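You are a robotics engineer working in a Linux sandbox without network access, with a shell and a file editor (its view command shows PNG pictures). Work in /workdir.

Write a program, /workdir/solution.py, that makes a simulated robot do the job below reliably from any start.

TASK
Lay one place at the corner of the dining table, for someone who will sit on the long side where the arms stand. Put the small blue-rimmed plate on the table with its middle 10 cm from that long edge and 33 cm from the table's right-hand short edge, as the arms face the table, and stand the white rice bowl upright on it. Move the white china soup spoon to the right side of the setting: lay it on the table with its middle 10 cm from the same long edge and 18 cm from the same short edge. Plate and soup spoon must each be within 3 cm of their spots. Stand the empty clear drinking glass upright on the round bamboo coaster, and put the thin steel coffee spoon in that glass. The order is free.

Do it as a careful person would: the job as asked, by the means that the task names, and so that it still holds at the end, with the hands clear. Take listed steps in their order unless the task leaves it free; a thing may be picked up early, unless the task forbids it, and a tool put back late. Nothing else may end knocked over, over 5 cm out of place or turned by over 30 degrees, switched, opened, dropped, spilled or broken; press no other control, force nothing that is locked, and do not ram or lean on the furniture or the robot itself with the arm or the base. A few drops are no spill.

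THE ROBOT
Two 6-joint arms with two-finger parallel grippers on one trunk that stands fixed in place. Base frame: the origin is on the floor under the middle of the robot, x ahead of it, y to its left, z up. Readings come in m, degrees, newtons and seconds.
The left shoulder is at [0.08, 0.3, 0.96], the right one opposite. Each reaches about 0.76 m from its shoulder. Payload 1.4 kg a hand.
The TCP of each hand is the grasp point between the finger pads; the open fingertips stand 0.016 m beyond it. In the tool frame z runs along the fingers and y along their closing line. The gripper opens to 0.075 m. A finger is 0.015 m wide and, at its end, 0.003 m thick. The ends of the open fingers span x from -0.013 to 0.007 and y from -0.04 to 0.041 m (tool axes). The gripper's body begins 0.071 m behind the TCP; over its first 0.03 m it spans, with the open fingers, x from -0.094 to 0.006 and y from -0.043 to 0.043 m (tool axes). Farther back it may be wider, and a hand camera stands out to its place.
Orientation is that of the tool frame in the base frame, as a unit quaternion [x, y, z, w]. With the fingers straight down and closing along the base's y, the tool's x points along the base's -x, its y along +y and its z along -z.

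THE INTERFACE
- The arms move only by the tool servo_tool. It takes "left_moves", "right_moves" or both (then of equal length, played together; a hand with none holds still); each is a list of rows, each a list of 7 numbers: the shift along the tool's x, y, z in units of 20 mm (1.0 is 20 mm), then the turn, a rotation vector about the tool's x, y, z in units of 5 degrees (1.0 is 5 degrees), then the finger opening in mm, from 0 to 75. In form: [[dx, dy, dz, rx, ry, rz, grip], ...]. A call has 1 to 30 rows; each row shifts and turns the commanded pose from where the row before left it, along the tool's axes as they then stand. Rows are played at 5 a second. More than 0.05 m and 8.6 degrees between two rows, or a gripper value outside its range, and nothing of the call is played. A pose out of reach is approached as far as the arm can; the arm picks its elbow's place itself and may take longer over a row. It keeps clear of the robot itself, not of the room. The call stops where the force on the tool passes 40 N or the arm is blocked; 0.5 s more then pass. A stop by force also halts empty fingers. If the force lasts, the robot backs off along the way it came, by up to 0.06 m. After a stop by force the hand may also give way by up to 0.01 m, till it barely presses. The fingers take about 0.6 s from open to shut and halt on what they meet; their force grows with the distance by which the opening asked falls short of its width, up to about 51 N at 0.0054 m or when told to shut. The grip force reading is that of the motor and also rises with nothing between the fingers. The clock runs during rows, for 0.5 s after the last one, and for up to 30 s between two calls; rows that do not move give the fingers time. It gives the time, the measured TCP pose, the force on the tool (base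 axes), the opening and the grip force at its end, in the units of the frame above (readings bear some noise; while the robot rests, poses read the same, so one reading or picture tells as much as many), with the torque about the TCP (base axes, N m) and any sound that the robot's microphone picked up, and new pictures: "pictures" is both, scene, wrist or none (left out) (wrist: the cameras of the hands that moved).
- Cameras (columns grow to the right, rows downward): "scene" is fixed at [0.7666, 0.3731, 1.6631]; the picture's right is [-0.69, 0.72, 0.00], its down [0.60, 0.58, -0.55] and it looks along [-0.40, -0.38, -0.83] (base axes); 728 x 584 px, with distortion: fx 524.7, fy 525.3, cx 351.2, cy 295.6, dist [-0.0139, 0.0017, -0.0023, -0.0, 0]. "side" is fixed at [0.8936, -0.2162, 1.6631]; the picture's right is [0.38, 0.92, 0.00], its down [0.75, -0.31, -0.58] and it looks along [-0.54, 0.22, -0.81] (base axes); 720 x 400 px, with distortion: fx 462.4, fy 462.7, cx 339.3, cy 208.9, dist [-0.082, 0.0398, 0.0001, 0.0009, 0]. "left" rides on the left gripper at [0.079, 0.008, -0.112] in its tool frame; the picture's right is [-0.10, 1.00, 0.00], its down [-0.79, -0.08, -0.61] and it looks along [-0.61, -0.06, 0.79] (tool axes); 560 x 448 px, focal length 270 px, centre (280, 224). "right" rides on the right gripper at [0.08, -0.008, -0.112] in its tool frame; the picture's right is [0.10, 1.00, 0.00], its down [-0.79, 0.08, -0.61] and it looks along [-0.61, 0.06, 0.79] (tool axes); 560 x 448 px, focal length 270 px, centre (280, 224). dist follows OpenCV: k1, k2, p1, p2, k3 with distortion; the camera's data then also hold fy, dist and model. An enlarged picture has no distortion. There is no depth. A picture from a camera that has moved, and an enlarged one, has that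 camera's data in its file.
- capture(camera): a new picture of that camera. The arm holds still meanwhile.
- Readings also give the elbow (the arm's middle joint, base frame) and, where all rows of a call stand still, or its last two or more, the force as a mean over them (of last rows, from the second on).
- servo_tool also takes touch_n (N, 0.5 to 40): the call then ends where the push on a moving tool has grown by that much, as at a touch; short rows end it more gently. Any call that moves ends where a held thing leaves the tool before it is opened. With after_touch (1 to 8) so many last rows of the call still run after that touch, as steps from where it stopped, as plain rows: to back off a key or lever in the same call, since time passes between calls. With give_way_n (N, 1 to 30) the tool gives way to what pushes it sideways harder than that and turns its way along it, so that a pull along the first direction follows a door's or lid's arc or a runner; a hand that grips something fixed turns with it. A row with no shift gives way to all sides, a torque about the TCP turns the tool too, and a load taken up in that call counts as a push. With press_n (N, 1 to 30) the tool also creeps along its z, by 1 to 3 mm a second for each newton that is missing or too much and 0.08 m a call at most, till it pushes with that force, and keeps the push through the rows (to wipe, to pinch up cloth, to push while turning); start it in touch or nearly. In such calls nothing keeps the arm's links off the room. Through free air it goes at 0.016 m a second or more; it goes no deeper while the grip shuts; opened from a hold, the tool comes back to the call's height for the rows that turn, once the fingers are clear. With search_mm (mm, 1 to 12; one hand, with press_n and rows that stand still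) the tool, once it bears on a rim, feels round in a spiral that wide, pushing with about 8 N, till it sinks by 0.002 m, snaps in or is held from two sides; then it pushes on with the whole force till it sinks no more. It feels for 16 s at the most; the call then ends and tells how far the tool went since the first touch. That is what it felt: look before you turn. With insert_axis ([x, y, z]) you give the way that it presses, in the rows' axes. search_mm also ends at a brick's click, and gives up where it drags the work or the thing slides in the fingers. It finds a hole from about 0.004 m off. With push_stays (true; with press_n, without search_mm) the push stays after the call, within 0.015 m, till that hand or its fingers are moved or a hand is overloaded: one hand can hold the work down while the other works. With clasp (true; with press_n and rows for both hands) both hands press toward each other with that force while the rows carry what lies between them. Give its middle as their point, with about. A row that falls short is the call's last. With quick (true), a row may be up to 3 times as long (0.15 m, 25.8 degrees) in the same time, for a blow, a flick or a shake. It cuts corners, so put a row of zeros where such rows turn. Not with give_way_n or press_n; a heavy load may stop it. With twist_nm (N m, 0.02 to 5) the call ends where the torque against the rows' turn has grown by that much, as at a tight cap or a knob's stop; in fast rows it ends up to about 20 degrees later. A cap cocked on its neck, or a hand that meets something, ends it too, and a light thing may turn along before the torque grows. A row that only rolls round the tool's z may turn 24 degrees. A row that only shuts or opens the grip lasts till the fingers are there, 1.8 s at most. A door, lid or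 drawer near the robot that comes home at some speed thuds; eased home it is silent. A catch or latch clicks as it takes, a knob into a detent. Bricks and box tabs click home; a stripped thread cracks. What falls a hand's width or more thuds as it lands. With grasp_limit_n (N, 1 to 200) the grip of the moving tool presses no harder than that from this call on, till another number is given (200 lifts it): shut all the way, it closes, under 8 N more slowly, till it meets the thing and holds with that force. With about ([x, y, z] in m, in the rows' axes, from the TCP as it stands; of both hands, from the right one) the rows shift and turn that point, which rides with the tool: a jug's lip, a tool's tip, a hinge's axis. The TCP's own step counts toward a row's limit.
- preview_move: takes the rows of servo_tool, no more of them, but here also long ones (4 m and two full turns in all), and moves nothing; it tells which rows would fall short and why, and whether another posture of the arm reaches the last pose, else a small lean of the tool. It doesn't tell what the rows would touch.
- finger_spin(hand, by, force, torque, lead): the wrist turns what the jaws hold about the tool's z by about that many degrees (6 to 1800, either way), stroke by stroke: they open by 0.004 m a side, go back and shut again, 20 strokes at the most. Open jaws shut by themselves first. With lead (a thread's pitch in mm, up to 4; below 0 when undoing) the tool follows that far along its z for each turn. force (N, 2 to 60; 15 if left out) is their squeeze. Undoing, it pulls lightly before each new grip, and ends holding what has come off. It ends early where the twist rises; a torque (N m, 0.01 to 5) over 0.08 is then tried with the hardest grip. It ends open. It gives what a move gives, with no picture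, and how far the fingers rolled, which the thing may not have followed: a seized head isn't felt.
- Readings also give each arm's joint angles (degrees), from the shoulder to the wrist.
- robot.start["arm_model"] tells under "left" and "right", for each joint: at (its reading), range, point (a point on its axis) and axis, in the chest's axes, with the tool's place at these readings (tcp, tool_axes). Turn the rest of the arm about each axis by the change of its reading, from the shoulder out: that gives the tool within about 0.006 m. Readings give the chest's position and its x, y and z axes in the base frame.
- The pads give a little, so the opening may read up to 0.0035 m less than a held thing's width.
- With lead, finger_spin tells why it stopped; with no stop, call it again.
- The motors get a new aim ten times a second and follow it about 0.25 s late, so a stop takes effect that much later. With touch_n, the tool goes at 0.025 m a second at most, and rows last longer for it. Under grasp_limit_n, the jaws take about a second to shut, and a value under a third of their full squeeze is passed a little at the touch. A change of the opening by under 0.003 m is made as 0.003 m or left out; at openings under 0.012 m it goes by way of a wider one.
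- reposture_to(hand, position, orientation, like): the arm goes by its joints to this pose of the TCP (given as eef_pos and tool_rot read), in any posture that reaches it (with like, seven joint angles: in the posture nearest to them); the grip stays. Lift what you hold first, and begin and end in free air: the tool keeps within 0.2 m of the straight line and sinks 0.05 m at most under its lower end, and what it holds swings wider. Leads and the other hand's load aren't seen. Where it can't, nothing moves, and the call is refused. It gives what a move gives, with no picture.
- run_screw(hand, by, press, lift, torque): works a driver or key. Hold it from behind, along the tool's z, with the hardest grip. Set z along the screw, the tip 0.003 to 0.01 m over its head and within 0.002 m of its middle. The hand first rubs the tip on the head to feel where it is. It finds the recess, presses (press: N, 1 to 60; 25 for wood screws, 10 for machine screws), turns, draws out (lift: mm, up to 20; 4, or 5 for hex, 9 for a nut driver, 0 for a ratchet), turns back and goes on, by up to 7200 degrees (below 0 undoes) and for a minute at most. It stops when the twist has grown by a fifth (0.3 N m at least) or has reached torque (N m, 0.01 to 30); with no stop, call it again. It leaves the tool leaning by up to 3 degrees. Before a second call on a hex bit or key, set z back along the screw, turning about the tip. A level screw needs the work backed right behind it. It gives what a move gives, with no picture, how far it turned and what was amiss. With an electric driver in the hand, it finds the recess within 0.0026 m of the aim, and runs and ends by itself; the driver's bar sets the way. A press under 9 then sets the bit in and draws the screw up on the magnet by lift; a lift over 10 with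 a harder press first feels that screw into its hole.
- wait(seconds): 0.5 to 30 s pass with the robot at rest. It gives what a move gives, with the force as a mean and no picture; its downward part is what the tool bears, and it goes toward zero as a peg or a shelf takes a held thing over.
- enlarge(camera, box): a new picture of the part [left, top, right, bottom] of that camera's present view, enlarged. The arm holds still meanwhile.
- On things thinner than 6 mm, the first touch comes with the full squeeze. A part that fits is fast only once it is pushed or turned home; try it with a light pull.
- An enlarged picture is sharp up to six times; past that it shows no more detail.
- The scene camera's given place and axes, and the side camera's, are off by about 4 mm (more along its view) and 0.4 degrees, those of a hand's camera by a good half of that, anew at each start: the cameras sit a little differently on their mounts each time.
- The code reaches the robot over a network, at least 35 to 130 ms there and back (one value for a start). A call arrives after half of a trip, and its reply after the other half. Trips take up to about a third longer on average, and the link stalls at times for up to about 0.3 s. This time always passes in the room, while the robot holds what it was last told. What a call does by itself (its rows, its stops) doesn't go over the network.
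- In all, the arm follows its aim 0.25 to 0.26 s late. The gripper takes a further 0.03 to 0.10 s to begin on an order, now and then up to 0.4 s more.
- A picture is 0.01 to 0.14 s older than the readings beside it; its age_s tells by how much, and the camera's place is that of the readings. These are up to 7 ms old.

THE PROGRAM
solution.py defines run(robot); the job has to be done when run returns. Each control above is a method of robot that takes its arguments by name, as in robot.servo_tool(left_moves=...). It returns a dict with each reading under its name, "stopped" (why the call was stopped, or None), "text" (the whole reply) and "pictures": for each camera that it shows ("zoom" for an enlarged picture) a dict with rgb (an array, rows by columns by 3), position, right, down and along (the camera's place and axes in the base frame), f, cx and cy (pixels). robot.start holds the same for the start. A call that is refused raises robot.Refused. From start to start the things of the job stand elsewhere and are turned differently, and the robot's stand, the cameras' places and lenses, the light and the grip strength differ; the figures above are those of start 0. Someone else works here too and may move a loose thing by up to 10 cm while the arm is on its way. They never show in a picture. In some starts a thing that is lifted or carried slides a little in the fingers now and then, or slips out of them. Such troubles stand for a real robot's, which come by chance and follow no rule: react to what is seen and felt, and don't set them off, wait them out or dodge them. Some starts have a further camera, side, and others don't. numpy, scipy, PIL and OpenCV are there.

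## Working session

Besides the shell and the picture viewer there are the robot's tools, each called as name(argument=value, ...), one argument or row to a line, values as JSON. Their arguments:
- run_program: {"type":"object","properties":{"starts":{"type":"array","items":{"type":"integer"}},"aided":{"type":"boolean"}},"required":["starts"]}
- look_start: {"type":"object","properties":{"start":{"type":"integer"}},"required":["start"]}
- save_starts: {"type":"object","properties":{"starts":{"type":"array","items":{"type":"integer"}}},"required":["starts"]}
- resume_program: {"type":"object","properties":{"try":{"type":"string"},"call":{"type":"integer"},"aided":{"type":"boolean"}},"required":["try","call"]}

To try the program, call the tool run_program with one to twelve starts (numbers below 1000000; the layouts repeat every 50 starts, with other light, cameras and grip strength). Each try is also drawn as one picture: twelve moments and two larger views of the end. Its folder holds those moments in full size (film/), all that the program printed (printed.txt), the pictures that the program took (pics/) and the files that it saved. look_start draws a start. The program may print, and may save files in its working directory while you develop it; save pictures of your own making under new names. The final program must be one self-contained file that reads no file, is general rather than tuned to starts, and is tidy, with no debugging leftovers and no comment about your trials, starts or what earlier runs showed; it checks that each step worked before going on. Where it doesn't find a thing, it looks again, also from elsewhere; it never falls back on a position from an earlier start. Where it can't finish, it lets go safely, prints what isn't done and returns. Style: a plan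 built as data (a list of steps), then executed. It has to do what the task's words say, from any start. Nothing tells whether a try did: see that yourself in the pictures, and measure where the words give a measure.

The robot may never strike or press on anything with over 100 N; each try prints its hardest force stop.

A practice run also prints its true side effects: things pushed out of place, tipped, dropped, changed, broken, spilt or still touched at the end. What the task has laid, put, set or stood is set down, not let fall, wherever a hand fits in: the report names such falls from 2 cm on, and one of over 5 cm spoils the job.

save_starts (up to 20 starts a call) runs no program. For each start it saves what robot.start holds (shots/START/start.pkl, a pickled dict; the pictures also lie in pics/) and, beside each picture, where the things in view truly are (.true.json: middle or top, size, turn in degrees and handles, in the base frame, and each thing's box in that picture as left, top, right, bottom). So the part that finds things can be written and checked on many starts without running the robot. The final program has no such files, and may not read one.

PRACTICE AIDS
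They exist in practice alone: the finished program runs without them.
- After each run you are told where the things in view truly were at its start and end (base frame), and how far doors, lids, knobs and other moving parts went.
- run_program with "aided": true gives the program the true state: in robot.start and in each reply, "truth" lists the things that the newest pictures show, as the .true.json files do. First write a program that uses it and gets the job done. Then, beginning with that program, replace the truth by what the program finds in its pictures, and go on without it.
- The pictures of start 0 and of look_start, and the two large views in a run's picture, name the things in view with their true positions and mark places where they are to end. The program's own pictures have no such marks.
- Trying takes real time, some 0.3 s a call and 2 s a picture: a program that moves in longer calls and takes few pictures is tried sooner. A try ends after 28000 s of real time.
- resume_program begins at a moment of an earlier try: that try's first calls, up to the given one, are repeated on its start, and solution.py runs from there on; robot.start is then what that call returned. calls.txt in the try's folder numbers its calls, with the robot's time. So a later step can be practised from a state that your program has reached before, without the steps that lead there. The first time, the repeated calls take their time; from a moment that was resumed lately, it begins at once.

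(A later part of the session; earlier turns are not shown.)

View /workdir/runs/008_start1/film.png

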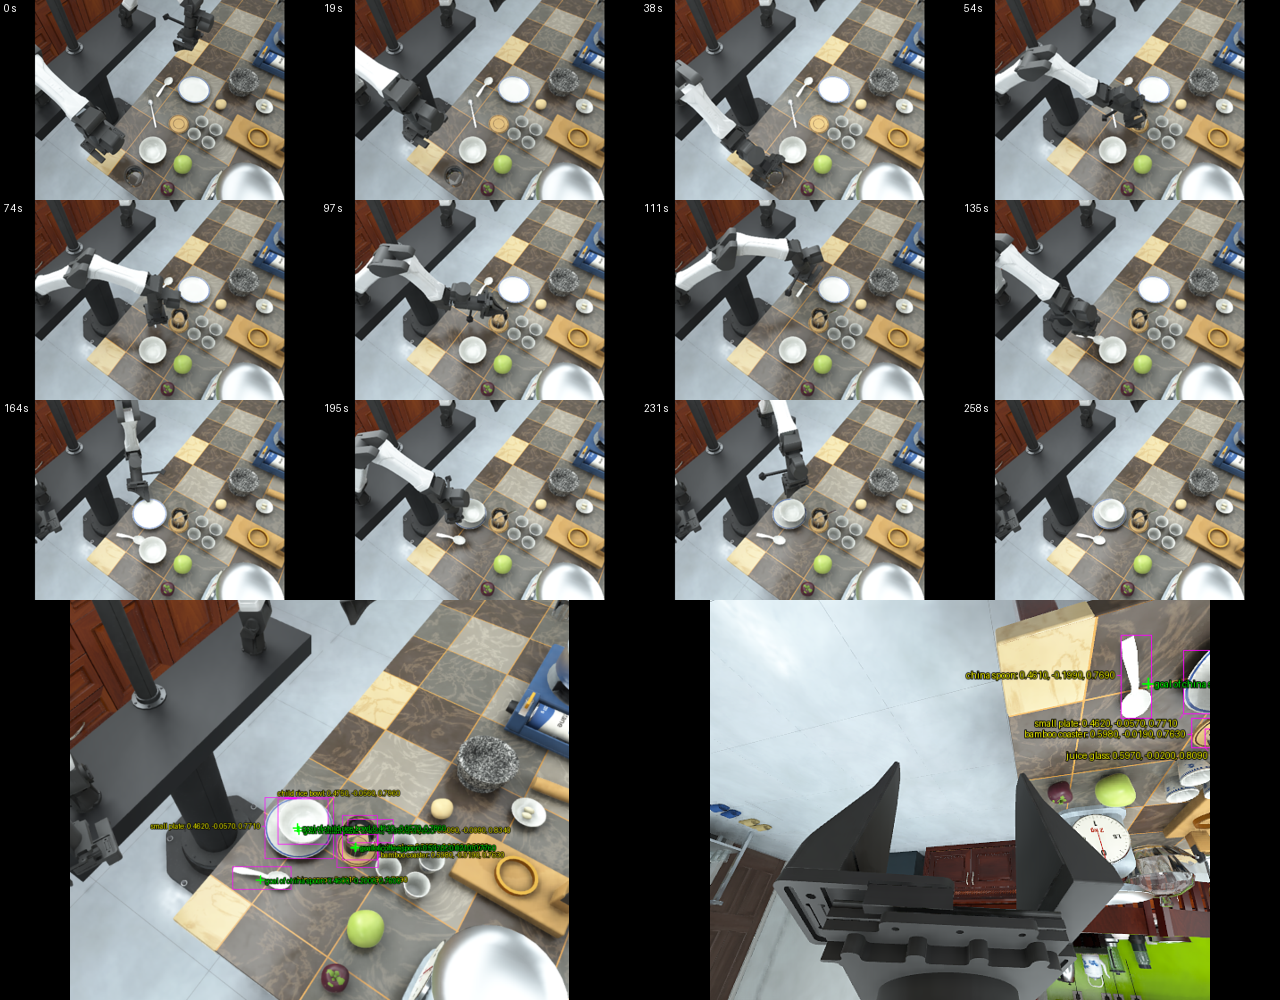

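```bash
cd /workdir; grep -v "confirm.*survey.*OK\|confirm.*notice.*OK\|travel<park\|look_from_above" runs/008_start1/log.txt | cut -c1-200 | sed 's/  */ /g'
```

```text
[ 0 0.0] MOVED tea cup since 0 [ 0. 70. 0.] yaw 80.0 0.0 tilt 0
[ 0 0.0] corner [ 362. -374.] [ 360. -380.]
[ 1 3.2] MOVED tea cup since 0 [ 0. -70. 0.] yaw 0.0 80.0 tilt 0
[ 2 4.4] r go<park<free_hand at [ 36.8 72. 130.1] miss [0.9 0.1 0.1] [-0.1 0.2 -0. ] w 75.1 F [-1.0, -0.4, -2.0]
[ 6 9.6] MOVED tea cup since 2 [ 0. 70. 0.] yaw 80.0 0.0 tilt 0
[ 6 9.6] MOVED tea cup since 6 [ 0. -70. 0.] yaw 0.0 80.0 tilt 0
[ 6 9.6] MOVED tea cup since 6 [68. 70. 0.] yaw 80.0 40.0 tilt 0
[ 7 9.6] MOVED tea cup since 6 [-68. 0. 0.] yaw 40.0 0.0 tilt 0
[ 7 9.6] MOVED tea cup since 7 [ 0. -70. 0.] yaw 0.0 80.0 tilt 0
[ 7 9.6] MOVED tea cup since 7 [68. 70. 0.] yaw 80.0 40.0 tilt 0
[ 7 9.6] l look 276 change [-2.6 2.3 -3.3] [-0.8 -1.6 1.4] sd [0.5 0.5 0.5]
[ 8 12.2] MOVED tea cup since 7 [-68. 0. 0.] yaw 40.0 0.0 tilt 0
[ 8 12.2] MOVED tea cup since 8 [ 0. -70. 0.] yaw 0.0 80.0 tilt 0
[ 8 12.2] MOVED tea cup since 8 [68. 70. 0.] yaw 80.0 40.0 tilt 0
[ 8 12.2] MOVED tea cup since 8 [ 0. -70. 0.] yaw 40.0 120.0 tilt 0
[ 9 12.2] MOVED tea cup since 8 [-68. 70. 0.] yaw 120.0 0.0 tilt 0
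[ 9 12.2] MOVED tea cup since 9 [ 0. -70. 0.] yaw 0.0 80.0 tilt 0
[ 9 12.2] MOVED tea cup since 9 [68. 70. 0.] yaw 80.0 40.0 tilt 0
[ 9 12.2] MOVED tea cup since 9 [ 0. -70. 0.] yaw 40.0 120.0 tilt 0
[ 9 12.2] l look 173 change [-1.1 1. -2. ] [ 0.1 0.1 -0. ] sd [0.5 0.7 0.6]
[ 11 18.6] MOVED tea cup since 9 [-68. 0. 0.] yaw 120.0 80.0 tilt 0
[ 11 18.6] MOVED tea cup since 11 [ 0. 70. 0.] yaw 80.0 0.0 tilt 0
[ 11 18.6] MOVED tea cup since 11 [ 68. -70. 0.] yaw 0.0 120.0 tilt 0
[ 12 18.6] MOVED tea cup since 11 [-68. 0. 0.] yaw 120.0 80.0 tilt 0
[ 12 18.6] MOVED tea cup since 12 [ 0. 70. 0.] yaw 80.0 0.0 tilt 0
[ 12 18.6] MOVED tea cup since 12 [ 68. -70. 0.] yaw 0.0 120.0 tilt 0
[ 12 18.6] r look 173 change [2.5 5.3 0.9] [ 2.5 1.7 -2. ] sd [1. 0.8 0.9]
[ 13 21.0] MOVED tea cup since 12 [-68. 0. 0.] yaw 120.0 80.0 tilt 0
[ 13 21.0] MOVED tea cup since 13 [ 0. 70. 0.] yaw 80.0 0.0 tilt 0
[ 13 21.0] MOVED tea cup since 13 [ 68. -70. 0.] yaw 0.0 120.0 tilt 0
[ 13 21.0] MOVED tea cup since 13 [ 0. 70. 0.] yaw 120.0 40.0 tilt 0
[ 14 21.0] MOVED tea cup since 13 [-68. -70. 0.] yaw 40.0 80.0 tilt 0
[ 14 21.0] MOVED tea cup since 14 [ 0. 70. 0.] yaw 80.0 0.0 tilt 0
[ 14 21.0] MOVED tea cup since 14 [ 68. -70. 0.] yaw 0.0 120.0 tilt 0
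[ 14 21.0] MOVED tea cup since 14 [ 0. 70. 0.] yaw 120.0 40.0 tilt 0
[ 14 21.0] r look 209 change [ 2.2 -1.2 -1.4] [-0.5 0.2 0.1] sd [0.5 0.5 0.5]
[ 17 24.6] find plate [206. 556.8 0. ] 0 [0.87, 0.86, 0.82, 0.82, 0.71, 0.45] true@17 [206. 558. 11.] yaw 89.0 tilt 0 foot 0
[ 17 24.6] find bowl [218.9 180.3 0. ] 0 [0.95, 0.95, 0.95, 0.9, 0.89, 0.88] true@17 [222. 180. 28.] yaw 0.0 tilt 0 foot 0
[ 17 24.6] find coaster [236.8 358.9 0. ] 0 [0.79, 0.78, 0.77, 0.67, 0.53, 0.52] true@17 [240. 360. 3.] yaw 0.0 tilt 0 foot 0
[ 17 24.6] find glass [224.8 52.3 0. ] 0 [0.66, 0.54, 0.44, 0.38] true@17 [225. 54. 43.] yaw 48.0 tilt 0 foot 0
[ 17 24.6] find soup spoon [ 73.2 493.5 0. ] 90 [0.97, 0.97, 0.97, 0.97, 0.97] true@17 [ 73. 494. 9.] yaw 90.0 tilt 0 foot 0
[ 17 24.6] find coffee spoon [108.8 338.9 0. ] 136 [0.96, 0.96, 0.95, 0.93, 0.92, 0.92] true@17 [109. 339. 5.] yaw 136.0 tilt 0 foot 0
[ 17 24.6] PLAN glass right cost 0.1 direct q [ -2.5 37.2 111.8 -20.5 90. -3.4] -> [28.4 50.1 84.7 -6.6 90.5 -2.7]
[ 18 31.2] MOVED tea cup since 14 [-68. -70. 0.] yaw 40.0 80.0 tilt 0
[ 18 31.2] MOVED tea cup since 18 [68. 0. 0.] yaw 80.0 120.0 tilt 0
[ 18 31.2] MOVED tea cup since 18 [-68. 70. 0.] yaw 120.0 0.0 tilt 0
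[ 18 31.2] MOVED tea cup since 18 [68. 0. 0.] yaw 0.0 40.0 tilt 0
[ 18 31.2] r travel<take<run at [161. 52. 88.5] miss [-2.2 -0.3 1.5] [-0.1 0.2 -0.1] w 75.1 F [-3.7, 0.3, 1.7]
[ 19 31.2] MOVED tea cup since 18 [-68. -70. 0.] yaw 40.0 80.0 tilt 0
[ 19 31.2] MOVED tea cup since 19 [68. 0. 0.] yaw 80.0 120.0 tilt 0
[ 19 31.2] MOVED tea cup since 19 [-68. 70. 0.] yaw 120.0 0.0 tilt 0
[ 19 31.2] MOVED tea cup since 19 [68. 0. 0.] yaw 0.0 40.0 tilt 0
[ 19 31.2] r look 66 change [ 0.1 0.8 -0.8] [ 0.1 0.1 -0.1] sd [0.8 0.6 1. ]
[ 20 31.2] MOVED tea cup since 19 [-68. -70. 0.] yaw 40.0 80.0 tilt 0
[ 20 31.2] MOVED tea cup since 20 [68. 0. 0.] yaw 80.0 120.0 tilt 0
[ 20 31.2] MOVED tea cup since 20 [-68. 70. 0.] yaw 120.0 0.0 tilt 0
[ 20 31.2] MOVED tea cup since 20 [68. 0. 0.] yaw 0.0 40.0 tilt 0
[ 21 31.2] MOVED tea cup since 20 [-68. -70. 0.] yaw 40.0 80.0 tilt 0
[ 21 31.2] MOVED tea cup since 21 [68. 0. 0.] yaw 80.0 120.0 tilt 0
[ 21 31.2] MOVED tea cup since 21 [-68. 70. 0.] yaw 120.0 0.0 tilt 0
[ 21 31.2] MOVED tea cup since 21 [68. 0. 0.] yaw 0.0 40.0 tilt 0
[ 21 31.2] confirm _confirm<take<run glass OK [224.8 52.6 0. ] 0 [[0.43, 1.0], [0.43, 1.0], [0.72, 1.0]] true@21 [225. 54. 43.] yaw 48.0 tilt 0 foot 0
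[ 22 32.7] MOVED tea cup since 21 [-68. -70. 0.] yaw 40.0 80.0 tilt 0
[ 22 32.7] MOVED tea cup since 22 [68. 0. 0.] yaw 80.0 120.0 tilt 0
[ 22 32.7] MOVED tea cup since 22 [-68. 70. 0.] yaw 120.0 0.0 tilt 0
[ 22 32.7] MOVED tea cup since 22 [68. 0. 0.] yaw 0.0 40.0 tilt 0
[ 22 32.7] r grip 0.075 w 75.1 N 0.1 at [161.2 52.5 87.5]
[ 23 34.5] MOVED tea cup since 22 [-68. -70. 0.] yaw 40.0 80.0 tilt 0
[ 23 34.5] MOVED tea cup since 23 [68. 0. 0.] yaw 80.0 120.0 tilt 0
[ 23 34.5] MOVED tea cup since 23 [-68. 70. 0.] yaw 120.0 0.0 tilt 0
[ 23 34.5] MOVED tea cup since 23 [68. 0. 0.] yaw 0.0 40.0 tilt 0
[ 23 34.5] r go<take<run at [182.7 54.5 67.8] miss [-1.9 1.9 -1.2] [-0.1 0.4 0.1] w 75.1 F [-0.5, -0.3, 0.3]
[ 24 35.7] MOVED tea cup since 23 [-68. -70. 0.] yaw 40.0 80.0 tilt 0
[ 24 35.7] MOVED tea cup since 24 [68. 0. 0.] yaw 80.0 120.0 tilt 0
[ 24 35.7] MOVED tea cup since 24 [-68. 70. 0.] yaw 120.0 0.0 tilt 0
[ 24 35.7] MOVED tea cup since 24 [68. 0. 0.] yaw 0.0 40.0 tilt 0
[ 24 35.7] r go<settle<take at [185. 52.9 68.2] miss [ 0.4 0.3 -0.8] [-0.1 0.1 0.2] w 75.1 F [-3.5, 0.9, 0.8]
[ 25 37.9] MOVED tea cup since 24 [-68. -70. 0.] yaw 40.0 80.0 tilt 0
[ 25 37.9] MOVED tea cup since 25 [68. 0. 0.] yaw 80.0 120.0 tilt 0
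[ 25 37.9] MOVED tea cup since 25 [-68. 70. 0.] yaw 120.0 0.0 tilt 0
[ 25 37.9] MOVED tea cup since 25 [68. 0. 0.] yaw 0.0 40.0 tilt 0
[ 25 37.9] r go<take<run at [216.3 52.5 42.1] miss [-0.5 -0.1 0.1] [0.2 0.1 0.1] w 75.1 F [-4.5, 0.1, 2.3]
[ 26 39.3] MOVED tea cup since 25 [-68. -70. 0.] yaw 40.0 80.0 tilt 0
[ 26 39.3] MOVED tea cup since 26 [68. 0. 0.] yaw 80.0 120.0 tilt 0
[ 26 39.3] MOVED tea cup since 26 [-68. 70. 0.] yaw 120.0 0.0 tilt 0
[ 26 39.3] MOVED tea cup since 26 [68. 0. 0.] yaw 0.0 40.0 tilt 0
[ 26 39.3] r grip 0 w 68.3 N 21.7 at [218.3 52.9 43.9]
[ 27 41.8] MOVED tea cup since 26 [-68. -70. 0.] yaw 40.0 80.0 tilt 0
[ 27 41.8] MOVED tea cup since 27 [68. 0. 0.] yaw 80.0 120.0 tilt 0
[ 27 41.8] MOVED tea cup since 27 [-68. 70. 0.] yaw 120.0 0.0 tilt 0
[ 27 41.8] MOVED tea cup since 27 [68. 0. 0.] yaw 0.0 40.0 tilt 0
[ 27 41.8] r go<take<run at [219.2 51.8 67.8] miss [ 2.4 -0.8 0.8] [ 0.1 -0.3 -0.2] w 68.3 F [-1.4, 0.3, -6.7]
[ 28 43.5] MOVED tea cup since 27 [-68. -70. 0.] yaw 40.0 80.0 tilt 0
[ 28 43.5] MOVED tea cup since 28 [68. 0. 0.] yaw 80.0 120.0 tilt 0
[ 28 43.5] MOVED tea cup since 28 [-68. 70. 0.] yaw 120.0 0.0 tilt 0
[ 28 43.5] MOVED tea cup since 28 [68. 0. 0.] yaw 0.0 40.0 tilt 0
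[ 28 43.5] r travel<put<run at [221.5 51. 117.6] miss [ 2.2 -0.8 -0.2] [-0.1 -0.5 -0. ] w 68.3 F [-0.5, 0.4, -3.4]
[ 29 48.6] MOVED tea cup since 28 [-68. -70. 0.] yaw 40.0 80.0 tilt 0
[ 29 48.6] MOVED tea cup since 29 [ 0. 70. 0.] yaw 80.0 0.0 tilt 0
[ 29 48.6] MOVED tea cup since 29 [ 68. -70. 0.] yaw 0.0 120.0 tilt 0
[ 29 48.6] MOVED tea cup since 29 [ 0. 70. 0.] yaw 120.0 40.0 tilt 0
[ 29 48.6] r travel<put<run at [232.7 356.7 121.4] miss [2.8 1.8 3.6] [ 0.5 -0.8 0.1] w 67.7 F [-4.1, -2.5, -1.3]
[ 30 50.1] MOVED tea cup since 29 [-68. -70. 0.] yaw 40.0 80.0 tilt 0
[ 30 50.1] MOVED tea cup since 30 [ 0. 70. 0.] yaw 80.0 0.0 tilt 0
[ 30 50.1] MOVED tea cup since 30 [ 68. -70. 0.] yaw 0.0 120.0 tilt 0
[ 30 50.1] MOVED tea cup since 30 [ 0. 70. 0.] yaw 120.0 40.0 tilt 0
[ 30 50.1] r travel<put<run at [232.3 356. 77.4] miss [2.4 1.1 4.4] [ 0.3 -0.5 0. ] w 67.7 F [-2.2, -1.4, 1.5]
[ 31 50.1] MOVED tea cup since 30 [-68. -70. 0.] yaw 40.0 80.0 tilt 0
[ 31 50.1] MOVED tea cup since 31 [ 0. 70. 0.] yaw 80.0 0.0 tilt 0
[ 31 50.1] MOVED tea cup since 31 [ 68. -70. 0.] yaw 0.0 120.0 tilt 0
[ 31 50.1] MOVED tea cup since 31 [ 0. 70. 0.] yaw 120.0 40.0 tilt 0
[ 31 50.1] r look 99 change [-0.5 -0.6 -1.8] [-0.2 0.2 0. ] sd [0.9 0.4 0.5]
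[ 32 50.1] MOVED tea cup since 31 [-68. -70. 0.] yaw 40.0 80.0 tilt 0
[ 32 50.1] MOVED tea cup since 32 [ 0. 70. 0.] yaw 80.0 0.0 tilt 0
[ 32 50.1] MOVED tea cup since 32 [ 68. -70. 0.] yaw 0.0 120.0 tilt 0
[ 32 50.1] MOVED tea cup since 32 [ 0. 70. 0.] yaw 120.0 40.0 tilt 0
[ 33 50.1] MOVED tea cup since 32 [-68. -70. 0.] yaw 40.0 80.0 tilt 0
[ 33 50.1] MOVED tea cup since 33 [ 0. 70. 0.] yaw 80.0 0.0 tilt 0
[ 33 50.1] MOVED tea cup since 33 [ 68. -70. 0.] yaw 0.0 120.0 tilt 0
[ 33 50.1] MOVED tea cup since 33 [ 0. 70. 0.] yaw 120.0 40.0 tilt 0
[ 34 52.0] MOVED tea cup since 33 [-68. -70. 0.] yaw 40.0 80.0 tilt 0
[ 34 52.0] MOVED tea cup since 34 [ 0. 70. 0.] yaw 80.0 0.0 tilt 0
[ 34 52.0] MOVED tea cup since 34 [ 68. -70. 0.] yaw 0.0 120.0 tilt 0
[ 34 52.0] MOVED tea cup since 34 [ 0. 70. 0.] yaw 120.0 40.0 tilt 0
[ 34 52.0] r go<settle<put at [231.4 355.2 74.6] miss [1.5 0.2 1.6] [ 0.4 -0.3 -0.2] w 67.7 F [1.1, 1.0, 1.3]
[ 35 54.2] MOVED tea cup since 34 [-68. -70. 0.] yaw 40.0 80.0 tilt 0
[ 35 54.2] MOVED tea cup since 35 [ 0. 70. 0.] yaw 80.0 0.0 tilt 0
[ 35 54.2] MOVED tea cup since 35 [ 68. -70. 0.] yaw 0.0 120.0 tilt 0
[ 35 54.2] MOVED tea cup since 35 [ 0. 70. 0.] yaw 120.0 40.0 tilt 0
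[ 35 54.2] r go<set_down<put at [234.5 356.9 50.3] miss [ 4.6 2. 10.3] [ 0.7 -1.6 0. ] w 67.7 F [-0.8, -0.9, 1.6]
[ 36 55.4] MOVED tea cup since 35 [-68. -70. 0.] yaw 40.0 80.0 tilt 0
[ 36 55.4] MOVED tea cup since 36 [ 0. 70. 0.] yaw 80.0 0.0 tilt 0
[ 36 55.4] MOVED tea cup since 36 [ 68. -70. 0.] yaw 0.0 120.0 tilt 0
[ 36 55.4] MOVED tea cup since 36 [ 0. 70. 0.] yaw 120.0 40.0 tilt 0
[ 37 56.5] MOVED tea cup since 36 [-68. -70. 0.] yaw 40.0 80.0 tilt 0
[ 37 56.5] MOVED tea cup since 37 [ 0. 70. 0.] yaw 80.0 0.0 tilt 0
[ 37 56.5] MOVED tea cup since 37 [ 68. -70. 0.] yaw 0.0 120.0 tilt 0
[ 37 56.5] MOVED tea cup since 37 [ 0. 70. 0.] yaw 120.0 40.0 tilt 0
[ 37 56.5] r grip 0.075 w 75.1 N 0.1 at [234.2 357.4 50.4]
[ 38 59.5] MOVED tea cup since 37 [-68. -70. 0.] yaw 40.0 80.0 tilt 0
[ 38 59.5] MOVED tea cup since 38 [ 0. 70. 0.] yaw 80.0 0.0 tilt 0
[ 38 59.5] MOVED tea cup since 38 [ 68. -70. 0.] yaw 0.0 120.0 tilt 0
[ 38 59.5] MOVED tea cup since 38 [ 0. 70. 0.] yaw 120.0 40.0 tilt 0
[ 38 59.5] r go<let_go<set_down at [185. 330. 90.4] miss [-1.5 -0.1 -3.4] [-0.2 0.7 -0.1] w 75.1 F [4.0, 2.2, -0.8]
[ 39 61.2] MOVED tea cup since 38 [-68. -70. 0.] yaw 40.0 80.0 tilt 0
[ 39 61.2] MOVED tea cup since 39 [ 0. 70. 0.] yaw 80.0 0.0 tilt 0
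[ 39 61.2] MOVED tea cup since 39 [ 68. -70. 0.] yaw 0.0 120.0 tilt 0
[ 39 61.2] MOVED tea cup since 39 [ 0. 70. 0.] yaw 120.0 40.0 tilt 0
[ 39 61.2] r go<park<free_hand at [184.5 329.1 127.9] miss [-0.5 -0.9 -2.1] [-0.3 0.5 0. ] w 75.1 F [-0.6, 0.4, -3.1]
[ 42 65.4] PLAN coffee spoon right cost 0.3 direct q [26.5 61.4 56.6 58.3 96.8 68.8] -> [ 27.9 43.9 108.3 -57.3 89.7 -1.5]
[ 43 69.9] MOVED tea cup since 39 [-68. -70. 0.] yaw 40.0 80.0 tilt 0
[ 43 69.9] MOVED tea cup since 43 [ 0. 70. 0.] yaw 80.0 0.0 tilt 0
[ 43 69.9] MOVED tea cup since 43 [ 68. -70. 0.] yaw 0.0 120.0 tilt 0
[ 43 69.9] MOVED tea cup since 43 [ 0. 70. 0.] yaw 120.0 40.0 tilt 0
[ 43 69.9] r travel<take<run at [131. 315. 63.6] miss [-3. 1.3 2.3] [-0. 0.1 0.1] w 75.1 F [-12.1, -6.8, -0.9]
[ 44 69.9] MOVED tea cup since 43 [-68. -70. 0.] yaw 40.0 80.0 tilt 0
[ 44 69.9] MOVED tea cup since 44 [ 0. 70. 0.] yaw 80.0 0.0 tilt 0
[ 44 69.9] MOVED tea cup since 44 [ 68. -70. 0.] yaw 0.0 120.0 tilt 0
[ 44 69.9] MOVED tea cup since 44 [ 0. 70. 0.] yaw 120.0 40.0 tilt 0
[ 44 69.9] r look 74 change [ 0.8 -0.6 0.8] [ 0.2 -0.1 0. ] sd [0.3 0.4 0.7]
[ 45 69.9] MOVED tea cup since 44 [-68. -70. 0.] yaw 40.0 80.0 tilt 0
[ 45 69.9] MOVED tea cup since 45 [ 0. 70. 0.] yaw 80.0 0.0 tilt 0
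[ 45 69.9] MOVED tea cup since 45 [ 68. -70. 0.] yaw 0.0 120.0 tilt 0
[ 45 69.9] MOVED tea cup since 45 [ 0. 70. 0.] yaw 120.0 40.0 tilt 0
[ 46 69.9] MOVED tea cup since 45 [-68. -70. 0.] yaw 40.0 80.0 tilt 0
[ 46 69.9] MOVED tea cup since 46 [ 0. 70. 0.] yaw 80.0 0.0 tilt 0
[ 46 69.9] MOVED tea cup since 46 [ 68. -70. 0.] yaw 0.0 120.0 tilt 0
[ 46 69.9] MOVED tea cup since 46 [ 0. 70. 0.] yaw 120.0 40.0 tilt 0
[ 46 69.9] confirm _confirm<take<run coffee spoon OK [109.1 338.6 0. ] 136 [[0.65, 0.68], [0.09, 1.0], [0.8, 1.0]] true@46 [109. 339. 5.] yaw 136.0 tilt 0 foot 0
[ 47 74.1] MOVED tea cup since 46 [-68. -70. 0.] yaw 40.0 80.0 tilt 0
[ 47 74.1] MOVED tea cup since 47 [ 0. 70. 0.] yaw 80.0 0.0 tilt 0
[ 47 74.1] MOVED tea cup since 47 [ 68. -70. 0.] yaw 0.0 120.0 tilt 0
[ 47 74.1] MOVED tea cup since 47 [ 0. 70. 0.] yaw 120.0 40.0 tilt 0
[ 47 74.1] r grip 0.026 w 26.9 N 0.0 at [131.9 315.4 63.7]
[ 48 75.7] MOVED tea cup since 47 [-68. -70. 0.] yaw 40.0 80.0 tilt 0
[ 48 75.7] MOVED tea cup since 48 [ 0. 70. 0.] yaw 80.0 0.0 tilt 0
[ 48 75.7] MOVED tea cup since 48 [ 68. -70. 0.] yaw 0.0 120.0 tilt 0
[ 48 75.7] MOVED tea cup since 48 [ 0. 70. 0.] yaw 120.0 40.0 tilt 0
[ 48 75.7] r go<take<run at [133.1 313.3 43.3] miss [-1.8 -0. -0.1] [ 0. 0.4 -0.1] w 26.9 F [-3.0, -1.0, 0.7]
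[ 49 77.5] MOVED tea cup since 48 [-68. -70. 0.] yaw 40.0 80.0 tilt 0
[ 49 77.5] MOVED tea cup since 49 [ 0. 70. 0.] yaw 80.0 0.0 tilt 0
[ 49 77.5] MOVED tea cup since 49 [ 68. -70. 0.] yaw 0.0 120.0 tilt 0
[ 49 77.5] MOVED tea cup since 49 [ 0. 70. 0.] yaw 120.0 40.0 tilt 0
[ 49 77.5] r go<take<run at [133.9 313.5 15. ] miss [-0.9 0.1 1.6] [-0.1 0. -0. ] w 26.9 F [5.0, 1.7, 3.3]
[ 50 78.7] MOVED tea cup since 49 [-68. -70. 0.] yaw 40.0 80.0 tilt 0
[ 50 78.7] MOVED tea cup since 50 [ 0. 70. 0.] yaw 80.0 0.0 tilt 0
[ 50 78.7] MOVED tea cup since 50 [ 68. -70. 0.] yaw 0.0 120.0 tilt 0
[ 50 78.7] MOVED tea cup since 50 [ 0. 70. 0.] yaw 120.0 40.0 tilt 0
[ 50 78.7] r grip 0 w 5.8 N 58.3 at [133.9 313.1 14.9]
[ 51 80.9] MOVED tea cup since 50 [-68. -70. 0.] yaw 40.0 80.0 tilt 0
[ 51 80.9] MOVED tea cup since 51 [ 0. 70. 0.] yaw 80.0 0.0 tilt 0
[ 51 80.9] MOVED tea cup since 51 [ 68. -70. 0.] yaw 0.0 120.0 tilt 0
[ 51 80.9] MOVED tea cup since 51 [ 0. 70. 0.] yaw 120.0 40.0 tilt 0
[ 51 80.9] r go<take<run at [133.3 312.3 37.6] miss [-1.6 -1. -3.8] [-0.5 0.6 0. ] w 5.8 F [0.2, -0.7, -2.2]
[ 52 82.1] MOVED tea cup since 51 [-68. -70. 0.] yaw 40.0 80.0 tilt 0
[ 52 82.1] MOVED tea cup since 52 [ 0. 70. 0.] yaw 80.0 0.0 tilt 0
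[ 52 82.1] MOVED tea cup since 52 [ 68. -70. 0.] yaw 0.0 120.0 tilt 0
[ 52 82.1] MOVED tea cup since 52 [ 0. 70. 0.] yaw 120.0 40.0 tilt 0
[ 52 82.1] r go<settle<take at [134.6 312. 39.4] miss [-0.3 -1.3 -1.9] [ 0.2 0.3 -0.1] w 5.8 F [-2.3, -0.9, -2.3]
< truncated lines 201-482 >
...VED tea cup since 123 [-68. -70. 0.] yaw 40.0 80.0 tilt 0
[124 186.8] MOVED tea cup since 124 [68. 0. 0.] yaw 80.0 120.0 tilt 0
[124 186.8] MOVED tea cup since 124 [-68. 70. 0.] yaw 120.0 0.0 tilt 0
[124 186.8] MOVED tea cup since 124 [68. 0. 0.] yaw 0.0 40.0 tilt 0
[124 186.8] r go<take<run at [174. 154.1 68.2] miss [-1.2 -0.9 -2.8] [-0.1 0.1 -0. ] w 2.4 F [-0.8, 0.4, -3.7]
[125 188.1] MOVED tea cup since 124 [-68. -70. 0.] yaw 40.0 80.0 tilt 0
[125 188.1] MOVED tea cup since 125 [68. 0. 0.] yaw 80.0 120.0 tilt 0
[125 188.1] MOVED tea cup since 125 [-68. 70. 0.] yaw 120.0 0.0 tilt 0
[125 188.1] MOVED tea cup since 125 [68. 0. 0.] yaw 0.0 40.0 tilt 0
[125 188.1] r travel<put<run at [174. 153.5 79.4] miss [-0. -0.6 -3.8] [0. 0.2 0. ] w 2.4 F [3.3, -0.5, -5.0]
[126 191.3] MOVED tea cup since 125 [-68. -70. 0.] yaw 40.0 80.0 tilt 0
[126 191.3] MOVED tea cup since 126 [ 0. 70. 0.] yaw 80.0 0.0 tilt 0
[126 191.3] MOVED tea cup since 126 [ 68. -70. 0.] yaw 0.0 120.0 tilt 0
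[126 191.3] MOVED tea cup since 126 [ 0. 70. 0.] yaw 120.0 40.0 tilt 0
[126 191.3] r travel<put<run at [ 59.6 293.3 81.3] miss [-1.5 0.5 -1.9] [ 0.1 0.3 -0.5] w 2.4 F [3.8, 2.5, -1.9]
[127 192.7] MOVED tea cup since 126 [-68. -70. 0.] yaw 40.0 80.0 tilt 0
[127 192.7] MOVED tea cup since 127 [ 0. 70. 0.] yaw 80.0 0.0 tilt 0
[127 192.7] MOVED tea cup since 127 [ 68. -70. 0.] yaw 0.0 120.0 tilt 0
[127 192.7] MOVED tea cup since 127 [ 0. 70. 0.] yaw 120.0 40.0 tilt 0
[127 192.7] r travel<put<run at [ 61.7 292.7 77.8] miss [ 0.7 -0. 0.8] [ 0.1 -0.3 -0. ] w 2.4 F [0.7, -0.9, 1.9]
[128 192.7] MOVED tea cup since 127 [-68. -70. 0.] yaw 40.0 80.0 tilt 0
[128 192.7] MOVED tea cup since 128 [ 0. 70. 0.] yaw 80.0 0.0 tilt 0
[128 192.7] MOVED tea cup since 128 [ 68. -70. 0.] yaw 0.0 120.0 tilt 0
[128 192.7] MOVED tea cup since 128 [ 0. 70. 0.] yaw 120.0 40.0 tilt 0
[128 192.7] r look 71 change [-0.7 -0.1 -0.2] [-0.1 0. 0.1] sd [0.5 0.5 0.5]
[129 192.7] MOVED tea cup since 128 [-68. -70. 0.] yaw 40.0 80.0 tilt 0
[129 192.7] MOVED tea cup since 129 [ 0. 70. 0.] yaw 80.0 0.0 tilt 0
[129 192.7] MOVED tea cup since 129 [ 68. -70. 0.] yaw 0.0 120.0 tilt 0
[129 192.7] MOVED tea cup since 129 [ 0. 70. 0.] yaw 120.0 40.0 tilt 0
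[130 192.7] MOVED tea cup since 129 [-68. -70. 0.] yaw 40.0 80.0 tilt 0
[130 192.7] MOVED tea cup since 130 [ 0. 70. 0.] yaw 80.0 0.0 tilt 0
[130 192.7] MOVED tea cup since 130 [ 68. -70. 0.] yaw 0.0 120.0 tilt 0
[130 192.7] MOVED tea cup since 130 [ 0. 70. 0.] yaw 120.0 40.0 tilt 0
[130 192.7] confirm _confirm<notice_moves<put plate NO [102.3 322.4 0. ] -48 [[0.48, 1.0], [0.43, 1.0]] true@130 [102. 323. 11.] yaw 57.0 tilt 0 foot 0
[130 192.7] find plate None true@130 [102. 323. 11.] yaw 57.0 tilt 0 foot 0
[131 195.4] MOVED tea cup since 130 [-68. -70. 0.] yaw 40.0 80.0 tilt 0
[131 195.4] MOVED tea cup since 131 [ 0. 70. 0.] yaw 80.0 0.0 tilt 0
[131 195.4] MOVED tea cup since 131 [ 68. -70. 0.] yaw 0.0 120.0 tilt 0
[131 195.4] MOVED tea cup since 131 [ 0. 70. 0.] yaw 120.0 40.0 tilt 0
[131 195.4] r go<set_down<put at [ 72. 300.9 59.8] miss [10.9 8.1 15.8] [ 2.1 -2.9 0.1] w 2.4 F [-2.2, -2.4, 7.8]
[132 197.0] MOVED tea cup since 131 [-68. -70. 0.] yaw 40.0 80.0 tilt 0
[132 197.0] MOVED tea cup since 132 [ 0. 70. 0.] yaw 80.0 0.0 tilt 0
[132 197.0] MOVED tea cup since 132 [ 68. -70. 0.] yaw 0.0 120.0 tilt 0
[132 197.0] MOVED tea cup since 132 [ 0. 70. 0.] yaw 120.0 40.0 tilt 0
[133 198.2] MOVED tea cup since 132 [-68. -70. 0.] yaw 40.0 80.0 tilt 0
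[133 198.2] MOVED tea cup since 133 [ 0. 70. 0.] yaw 80.0 0.0 tilt 0
[133 198.2] MOVED tea cup since 133 [ 68. -70. 0.] yaw 0.0 120.0 tilt 0
[133 198.2] MOVED tea cup since 133 [ 0. 70. 0.] yaw 120.0 40.0 tilt 0
[133 198.2] r grip 0.024 w 24.5 N 0.0 at [ 71.9 300.9 60.7]
[134 200.8] MOVED tea cup since 133 [-68. -70. 0.] yaw 40.0 80.0 tilt 0
[134 200.8] MOVED tea cup since 134 [ 0. 70. 0.] yaw 80.0 0.0 tilt 0
[134 200.8] MOVED tea cup since 134 [ 68. -70. 0.] yaw 0.0 120.0 tilt 0
[134 200.8] MOVED tea cup since 134 [ 0. 70. 0.] yaw 120.0 40.0 tilt 0
[134 200.8] r go<let_go<set_down at [ 58.5 290.6 105.2] miss [-0.5 -0.9 -2.9] [-0.1 0.1 -0.3] w 24.5 F [0.4, -0.2, -2.0]
[135 202.2] MOVED tea cup since 134 [-68. -70. 0.] yaw 40.0 80.0 tilt 0
[135 202.2] MOVED tea cup since 135 [ 0. 70. 0.] yaw 80.0 0.0 tilt 0
[135 202.2] MOVED tea cup since 135 [ 68. -70. 0.] yaw 0.0 120.0 tilt 0
[135 202.2] MOVED tea cup since 135 [ 0. 70. 0.] yaw 120.0 40.0 tilt 0
[135 202.2] r go<park<free_hand at [ 58.4 289.4 127.5] miss [-0.1 -1.2 -2.5] [ 0. -0. -0.] w 24.5 F [0.0, 1.6, -3.1]
[138 205.8] confirm _confirm<survey<run bowl NO [111.6 325.4 6. ] 36 [[0.31, 1.0], [0.45, 1.0]] true@138 [118. 326. 36.] yaw -3.0 tilt 0 foot 8
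[140 205.8] leaning 0.24 heading 106 tilt 64 true@140 [249. 371. 74.] yaw -148.0 tilt 54 foot 9
[141 209.1] MOVED tea cup since 135 [-68. 0. 0.] yaw 40.0 0.0 tilt 0
[141 209.1] MOVED tea cup since 141 [ 0. -70. 0.] yaw 0.0 80.0 tilt 0
[141 209.1] MOVED tea cup since 141 [68. 70. 0.] yaw 80.0 40.0 tilt 0
[142 209.1] MOVED tea cup since 141 [-68. 0. 0.] yaw 40.0 0.0 tilt 0
[142 209.1] MOVED tea cup since 142 [ 0. -70. 0.] yaw 0.0 80.0 tilt 0
[142 209.1] MOVED tea cup since 142 [68. 70. 0.] yaw 80.0 40.0 tilt 0
[142 209.1] l look 249 change [0.2 0.2 0.3] [-0.2 0.1 0. ] sd [0.4 0.5 0.5]
[143 211.6] MOVED tea cup since 142 [-68. 0. 0.] yaw 40.0 0.0 tilt 0
[143 211.6] MOVED tea cup since 143 [ 0. -70. 0.] yaw 0.0 80.0 tilt 0
[143 211.6] MOVED tea cup since 143 [68. 70. 0.] yaw 80.0 40.0 tilt 0
[143 211.6] MOVED tea cup since 143 [ 0. -70. 0.] yaw 40.0 120.0 tilt 0
[144 211.6] MOVED tea cup since 143 [-68. 70. 0.] yaw 120.0 0.0 tilt 0
[144 211.6] MOVED tea cup since 144 [ 0. -70. 0.] yaw 0.0 80.0 tilt 0
[144 211.6] MOVED tea cup since 144 [68. 70. 0.] yaw 80.0 40.0 tilt 0
[144 211.6] MOVED tea cup since 144 [ 0. -70. 0.] yaw 40.0 120.0 tilt 0
[144 211.6] l look 147 change [0. 0.7 0.1] [ 0. -0.1 0. ] sd [0.5 0.5 0.6]
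[146 217.8] MOVED tea cup since 144 [-68. 0. 0.] yaw 120.0 80.0 tilt 0
[146 217.8] MOVED tea cup since 146 [ 0. 70. 0.] yaw 80.0 0.0 tilt 0
[147 217.8] MOVED tea cup since 146 [ 0. -70. 0.] yaw 0.0 80.0 tilt 0
[147 217.8] MOVED tea cup since 147 [ 0. 70. 0.] yaw 80.0 0.0 tilt 0
[147 217.8] r look 151 change [-0.5 0.4 0.3] [-0. -0.1 0. ] sd [0.5 0.4 0.6]
[148 220.4] MOVED tea cup since 147 [ 0. -70. 0.] yaw 0.0 80.0 tilt 0
[148 220.4] MOVED tea cup since 148 [ 0. 70. 0.] yaw 80.0 0.0 tilt 0
[148 220.4] MOVED tea cup since 148 [ 68. -70. 0.] yaw 0.0 120.0 tilt 0
[148 220.4] MOVED tea cup since 148 [ 0. 70. 0.] yaw 120.0 40.0 tilt 0
[149 220.4] MOVED tea cup since 148 [-68. -70. 0.] yaw 40.0 80.0 tilt 0
[149 220.4] MOVED tea cup since 149 [ 0. 70. 0.] yaw 80.0 0.0 tilt 0
[149 220.4] MOVED tea cup since 149 [ 68. -70. 0.] yaw 0.0 120.0 tilt 0
[149 220.4] MOVED tea cup since 149 [ 0. 70. 0.] yaw 120.0 40.0 tilt 0
[149 220.4] r look 187 change [ 0.2 -0.2 0.1] [-0. -0.1 0. ] sd [0.4 0.5 0.4]
[152 224.0] find bowl [115.7 325.5 6. ] 0 [0.81, 0.81, 0.8, 0.79, 0.77, 0.68] true@152 [118. 326. 36.] yaw -3.0 tilt 0 foot 8
[152 224.0] PLAN bowl left cost 1.6 direct q [35.5 44.8 82.8 38.9 89.8 88.1] -> [36.8 43. 86.1 37.4 90.1 89.3]
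[153 228.8] MOVED tea cup since 149 [-68. -70. 0.] yaw 40.0 80.0 tilt 0
[153 228.8] MOVED tea cup since 153 [ 0. 70. 0.] yaw 80.0 0.0 tilt 0
[153 228.8] MOVED tea cup since 153 [ 68. -70. 0.] yaw 0.0 120.0 tilt 0
[153 228.8] MOVED tea cup since 153 [ 0. 70. 0.] yaw 120.0 40.0 tilt 0
[153 228.8] l travel<take<run at [ 63.1 360.5 101.5] miss [-0.8 -2.6 1.2] [-0. -0. -0.2] w 75.1 F [-4.7, 4.5, -0.5]
[154 228.8] MOVED tea cup since 153 [-68. -70. 0.] yaw 40.0 80.0 tilt 0
[154 228.8] MOVED tea cup since 154 [ 0. 70. 0.] yaw 80.0 0.0 tilt 0
[154 228.8] MOVED tea cup since 154 [ 68. -70. 0.] yaw 0.0 120.0 tilt 0
[154 228.8] MOVED tea cup since 154 [ 0. 70. 0.] yaw 120.0 40.0 tilt 0
[154 228.8] l look 123 change [0.7 0.6 0.7] [ 0. 0.3 -0.1] sd [0.4 0.5 0.5]
[155 228.8] MOVED tea cup since 154 [-68. -70. 0.] yaw 40.0 80.0 tilt 0
[155 228.8] MOVED tea cup since 155 [ 0. 70. 0.] yaw 80.0 0.0 tilt 0
[155 228.8] MOVED tea cup since 155 [ 68. -70. 0.] yaw 0.0 120.0 tilt 0
[155 228.8] MOVED tea cup since 155 [ 0. 70. 0.] yaw 120.0 40.0 tilt 0
[156 228.8] MOVED tea cup since 155 [-68. -70. 0.] yaw 40.0 80.0 tilt 0
[156 228.8] MOVED tea cup since 156 [ 0. 70. 0.] yaw 80.0 0.0 tilt 0
[156 228.8] MOVED tea cup since 156 [ 68. -70. 0.] yaw 0.0 120.0 tilt 0
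[156 228.8] MOVED tea cup since 156 [ 0. 70. 0.] yaw 120.0 40.0 tilt 0
[156 228.8] confirm _confirm<take<run bowl OK [116.2 324.7 6. ] 0 [[0.55, 0.88], [0.39, 1.0], [0.68, 1.0]] true@156 [118. 326. 36.] yaw -3.0 tilt 0 foot 8
[157 230.8] MOVED tea cup since 156 [-68. -70. 0.] yaw 40.0 80.0 tilt 0
[157 230.8] MOVED tea cup since 157 [ 0. 70. 0.] yaw 80.0 0.0 tilt 0
[157 230.8] MOVED tea cup since 157 [ 68. -70. 0.] yaw 0.0 120.0 tilt 0
[157 230.8] MOVED tea cup since 157 [ 0. 70. 0.] yaw 120.0 40.0 tilt 0
[157 230.8] l grip 0.024 w 24.5 N 0.0 at [ 63.8 360.1 102. ]
[158 232.6] MOVED tea cup since 157 [-68. -70. 0.] yaw 40.0 80.0 tilt 0
[158 232.6] MOVED tea cup since 158 [ 0. 70. 0.] yaw 80.0 0.0 tilt 0
[158 232.6] MOVED tea cup since 158 [ 68. -70. 0.] yaw 0.0 120.0 tilt 0
[158 232.6] MOVED tea cup since 158 [ 0. 70. 0.] yaw 120.0 40.0 tilt 0
[158 232.6] l go<take<run at [ 71.2 359.3 81.8] miss [2.6 0.1 0.8] [-0.3 0.2 0.4] w 24.5 F [-0.6, 0.4, 2.1]
[159 234.0] MOVED tea cup since 158 [-68. -70. 0.] yaw 40.0 80.0 tilt 0
[159 234.0] MOVED tea cup since 159 [ 0. 70. 0.] yaw 80.0 0.0 tilt 0
[159 234.0] MOVED tea cup since 159 [ 68. -70. 0.] yaw 0.0 120.0 tilt 0
[159 234.0] MOVED tea cup since 159 [ 0. 70. 0.] yaw 120.0 40.0 tilt 0
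[159 234.0] l go<settle<take at [ 67.9 359.2 78.2] miss [-0.8 -0. -2.8] [ 0.2 -0.1 -0.5] w 24.5 F [2.1, -1.6, -2.3]
[160 235.4] MOVED tea cup since 159 [-68. -70. 0.] yaw 40.0 80.0 tilt 0
[160 235.4] MOVED tea cup since 160 [ 0. 70. 0.] yaw 80.0 0.0 tilt 0
[160 235.4] MOVED tea cup since 160 [ 68. -70. 0.] yaw 0.0 120.0 tilt 0
[160 235.4] MOVED tea cup since 160 [ 0. 70. 0.] yaw 120.0 40.0 tilt 0
[160 235.4] l go<settle<take at [ 68. 360.8 79.4] miss [-0.7 1.6 -1.5] [0.3 0.3 0. ] w 24.5 F [-1.7, 0.0, -2.4]
[161 237.6] MOVED tea cup since 160 [-68. -70. 0.] yaw 40.0 80.0 tilt 0
[161 237.6] MOVED tea cup since 161 [ 0. 70. 0.] yaw 80.0 0.0 tilt 0
[161 237.6] MOVED tea cup since 161 [ 68. -70. 0.] yaw 0.0 120.0 tilt 0
[161 237.6] MOVED tea cup since 161 [ 0. 70. 0.] yaw 120.0 40.0 tilt 0
[161 237.6] l go<take<run at [ 75.5 351.6 56.9] miss [ 0.6 -3.1 4.9] [-0.6 -0.6 0.1] w 24.5 F [1.3, -0.5, 0.6]
[162 238.8] MOVED tea cup since 161 [-68. -70. 0.] yaw 40.0 80.0 tilt 0
[162 238.8] MOVED tea cup since 162 [ 0. 70. 0.] yaw 80.0 0.0 tilt 0
[162 238.8] MOVED tea cup since 162 [ 68. -70. 0.] yaw 0.0 120.0 tilt 0
[162 238.8] MOVED tea cup since 162 [ 0. 70. 0.] yaw 120.0 40.0 tilt 0
[162 238.8] l grip 0 w 2.4 N 57.8 at [ 77.9 348.7 60.2]
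[163 241.0] MOVED tea cup since 162 [-68. -70. 0.] yaw 40.0 80.0 tilt 0
[163 241.0] MOVED tea cup since 163 [ 0. 70. 0.] yaw 80.0 0.0 tilt 0
[163 241.0] MOVED tea cup since 163 [ 68. -70. 0.] yaw 0.0 120.0 tilt 0
[163 241.0] MOVED tea cup since 163 [ 0. 70. 0.] yaw 120.0 40.0 tilt 0
[163 241.0] l go<take<run at [ 74.4 353.5 77.3] miss [-0.5 -1.1 0.3] [0.2 0.2 0.1] w 2.4 F [-5.5, 3.9, -3.2]
[164 242.4] MOVED tea cup since 163 [-68. -70. 0.] yaw 40.0 80.0 tilt 0
[164 242.4] MOVED tea cup since 164 [ 0. 70. 0.] yaw 80.0 0.0 tilt 0
[164 242.4] MOVED tea cup since 164 [ 68. -70. 0.] yaw 0.0 120.0 tilt 0
[164 242.4] MOVED tea cup since 164 [ 0. 70. 0.] yaw 120.0 40.0 tilt 0
[164 242.4] l travel<put<run at [ 60. 351.4 74.6] miss [-1.3 -1.3 -2.4] [0.1 0.2 0. ] w 2.4 F [6.1, -3.3, -0.9]
[165 242.4] MOVED tea cup since 164 [-68. -70. 0.] yaw 40.0 80.0 tilt 0
[165 242.4] MOVED tea cup since 165 [ 0. 70. 0.] yaw 80.0 0.0 tilt 0
[165 242.4] MOVED tea cup since 165 [ 68. -70. 0.] yaw 0.0 120.0 tilt 0
[165 242.4] MOVED tea cup since 165 [ 0. 70. 0.] yaw 120.0 40.0 tilt 0
[165 242.4] l look 89 change [-0.4 0.5 -0.2] [0.1 0.1 0. ] sd [0.5 0.4 0.5]
[166 242.4] MOVED tea cup since 165 [-68. -70. 0.] yaw 40.0 80.0 tilt 0
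[166 242.4] MOVED tea cup since 166 [ 0. 70. 0.] yaw 80.0 0.0 tilt 0
[166 242.4] MOVED tea cup since 166 [ 68. -70. 0.] yaw 0.0 120.0 tilt 0
[166 242.4] MOVED tea cup since 166 [ 0. 70. 0.] yaw 120.0 40.0 tilt 0
[167 242.4] MOVED tea cup since 166 [-68. -70. 0.] yaw 40.0 80.0 tilt 0
[167 242.4] MOVED tea cup since 167 [ 0. 70. 0.] yaw 80.0 0.0 tilt 0
[167 242.4] MOVED tea cup since 167 [ 68. -70. 0.] yaw 0.0 120.0 tilt 0
[167 242.4] MOVED tea cup since 167 [ 0. 70. 0.] yaw 120.0 40.0 tilt 0
[168 244.4] MOVED tea cup since 167 [-68. -70. 0.] yaw 40.0 80.0 tilt 0
[168 244.4] MOVED tea cup since 168 [ 0. 70. 0.] yaw 80.0 0.0 tilt 0
[168 244.4] MOVED tea cup since 168 [ 68. -70. 0.] yaw 0.0 120.0 tilt 0
[168 244.4] MOVED tea cup since 168 [ 0. 70. 0.] yaw 120.0 40.0 tilt 0
[168 244.4] l go<settle<put at [ 60.9 352.4 76.7] miss [-0.4 -0.2 -0.3] [0.1 0.3 0. ] w 2.4 F [0.7, -0.7, -2.7]
[169 246.8] MOVED tea cup since 168 [-68. -70. 0.] yaw 40.0 80.0 tilt 0
[169 246.8] MOVED tea cup since 169 [ 0. 70. 0.] yaw 80.0 0.0 tilt 0
[169 246.8] MOVED tea cup since 169 [ 68. -70. 0.] yaw 0.0 120.0 tilt 0
[169 246.8] MOVED tea cup since 169 [ 0. 70. 0.] yaw 120.0 40.0 tilt 0
[169 246.8] l go<set_down<put at [ 71.3 347.1 60.5] miss [10. -5.6 16.5] [-1.6 -2.3 0.1] w 2.4 F [-0.6, 0.5, 3.1]
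[170 248.2] MOVED tea cup since 169 [-68. -70. 0.] yaw 40.0 80.0 tilt 0
[170 248.2] MOVED tea cup since 170 [ 0. 70. 0.] yaw 80.0 0.0 tilt 0
[170 248.2] MOVED tea cup since 170 [ 68. -70. 0.] yaw 0.0 120.0 tilt 0
[170 248.2] MOVED tea cup since 170 [ 0. 70. 0.] yaw 120.0 40.0 tilt 0
[171 249.4] MOVED tea cup since 170 [-68. -70. 0.] yaw 40.0 80.0 tilt 0
[171 249.4] MOVED tea cup since 171 [ 0. 70. 0.] yaw 80.0 0.0 tilt 0
[171 249.4] MOVED tea cup since 171 [ 68. -70. 0.] yaw 0.0 120.0 tilt 0
[171 249.4] MOVED tea cup since 171 [ 0. 70. 0.] yaw 120.0 40.0 tilt 0
[171 249.4] l grip 0.024 w 24.5 N 0.0 at [ 71.1 346.7 60.9]
[172 252.0] MOVED tea cup since 171 [-68. -70. 0.] yaw 40.0 80.0 tilt 0
[172 252.0] MOVED tea cup since 172 [ 0. 70. 0.] yaw 80.0 0.0 tilt 0
[172 252.0] MOVED tea cup since 172 [ 68. -70. 0.] yaw 0.0 120.0 tilt 0
[172 252.0] MOVED tea cup since 172 [ 0. 70. 0.] yaw 120.0 40.0 tilt 0
[172 252.0] l go<let_go<set_down at [ 59.1 355.7 106.8] miss [ 0.3 0. -1.8] [ 0. 0. -0.1] w 24.5 F [0.2, 0.9, -1.7]
[173 253.4] MOVED tea cup since 172 [-68. -70. 0.] yaw 40.0 80.0 tilt 0
[173 253.4] MOVED tea cup since 173 [ 0. 70. 0.] yaw 80.0 0.0 tilt 0
[173 253.4] MOVED tea cup since 173 [ 68. -70. 0.] yaw 0.0 120.0 tilt 0
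[173 253.4] MOVED tea cup since 173 [ 0. 70. 0.] yaw 120.0 40.0 tilt 0
[173 253.4] l go<park<free_hand at [ 58.1 357.2 127.4] miss [-1. 1.5 -2.6] [ 0.2 0.1 -0. ] w 24.5 F [-3.9, 2.6, -3.6]
[178 257.6] leaning 0.24 heading -146 tilt 54 true@178 [249. 371. 74.] yaw -148.0 tilt 54 foot 9
[178 257.6] PRINT The place is laid.
```

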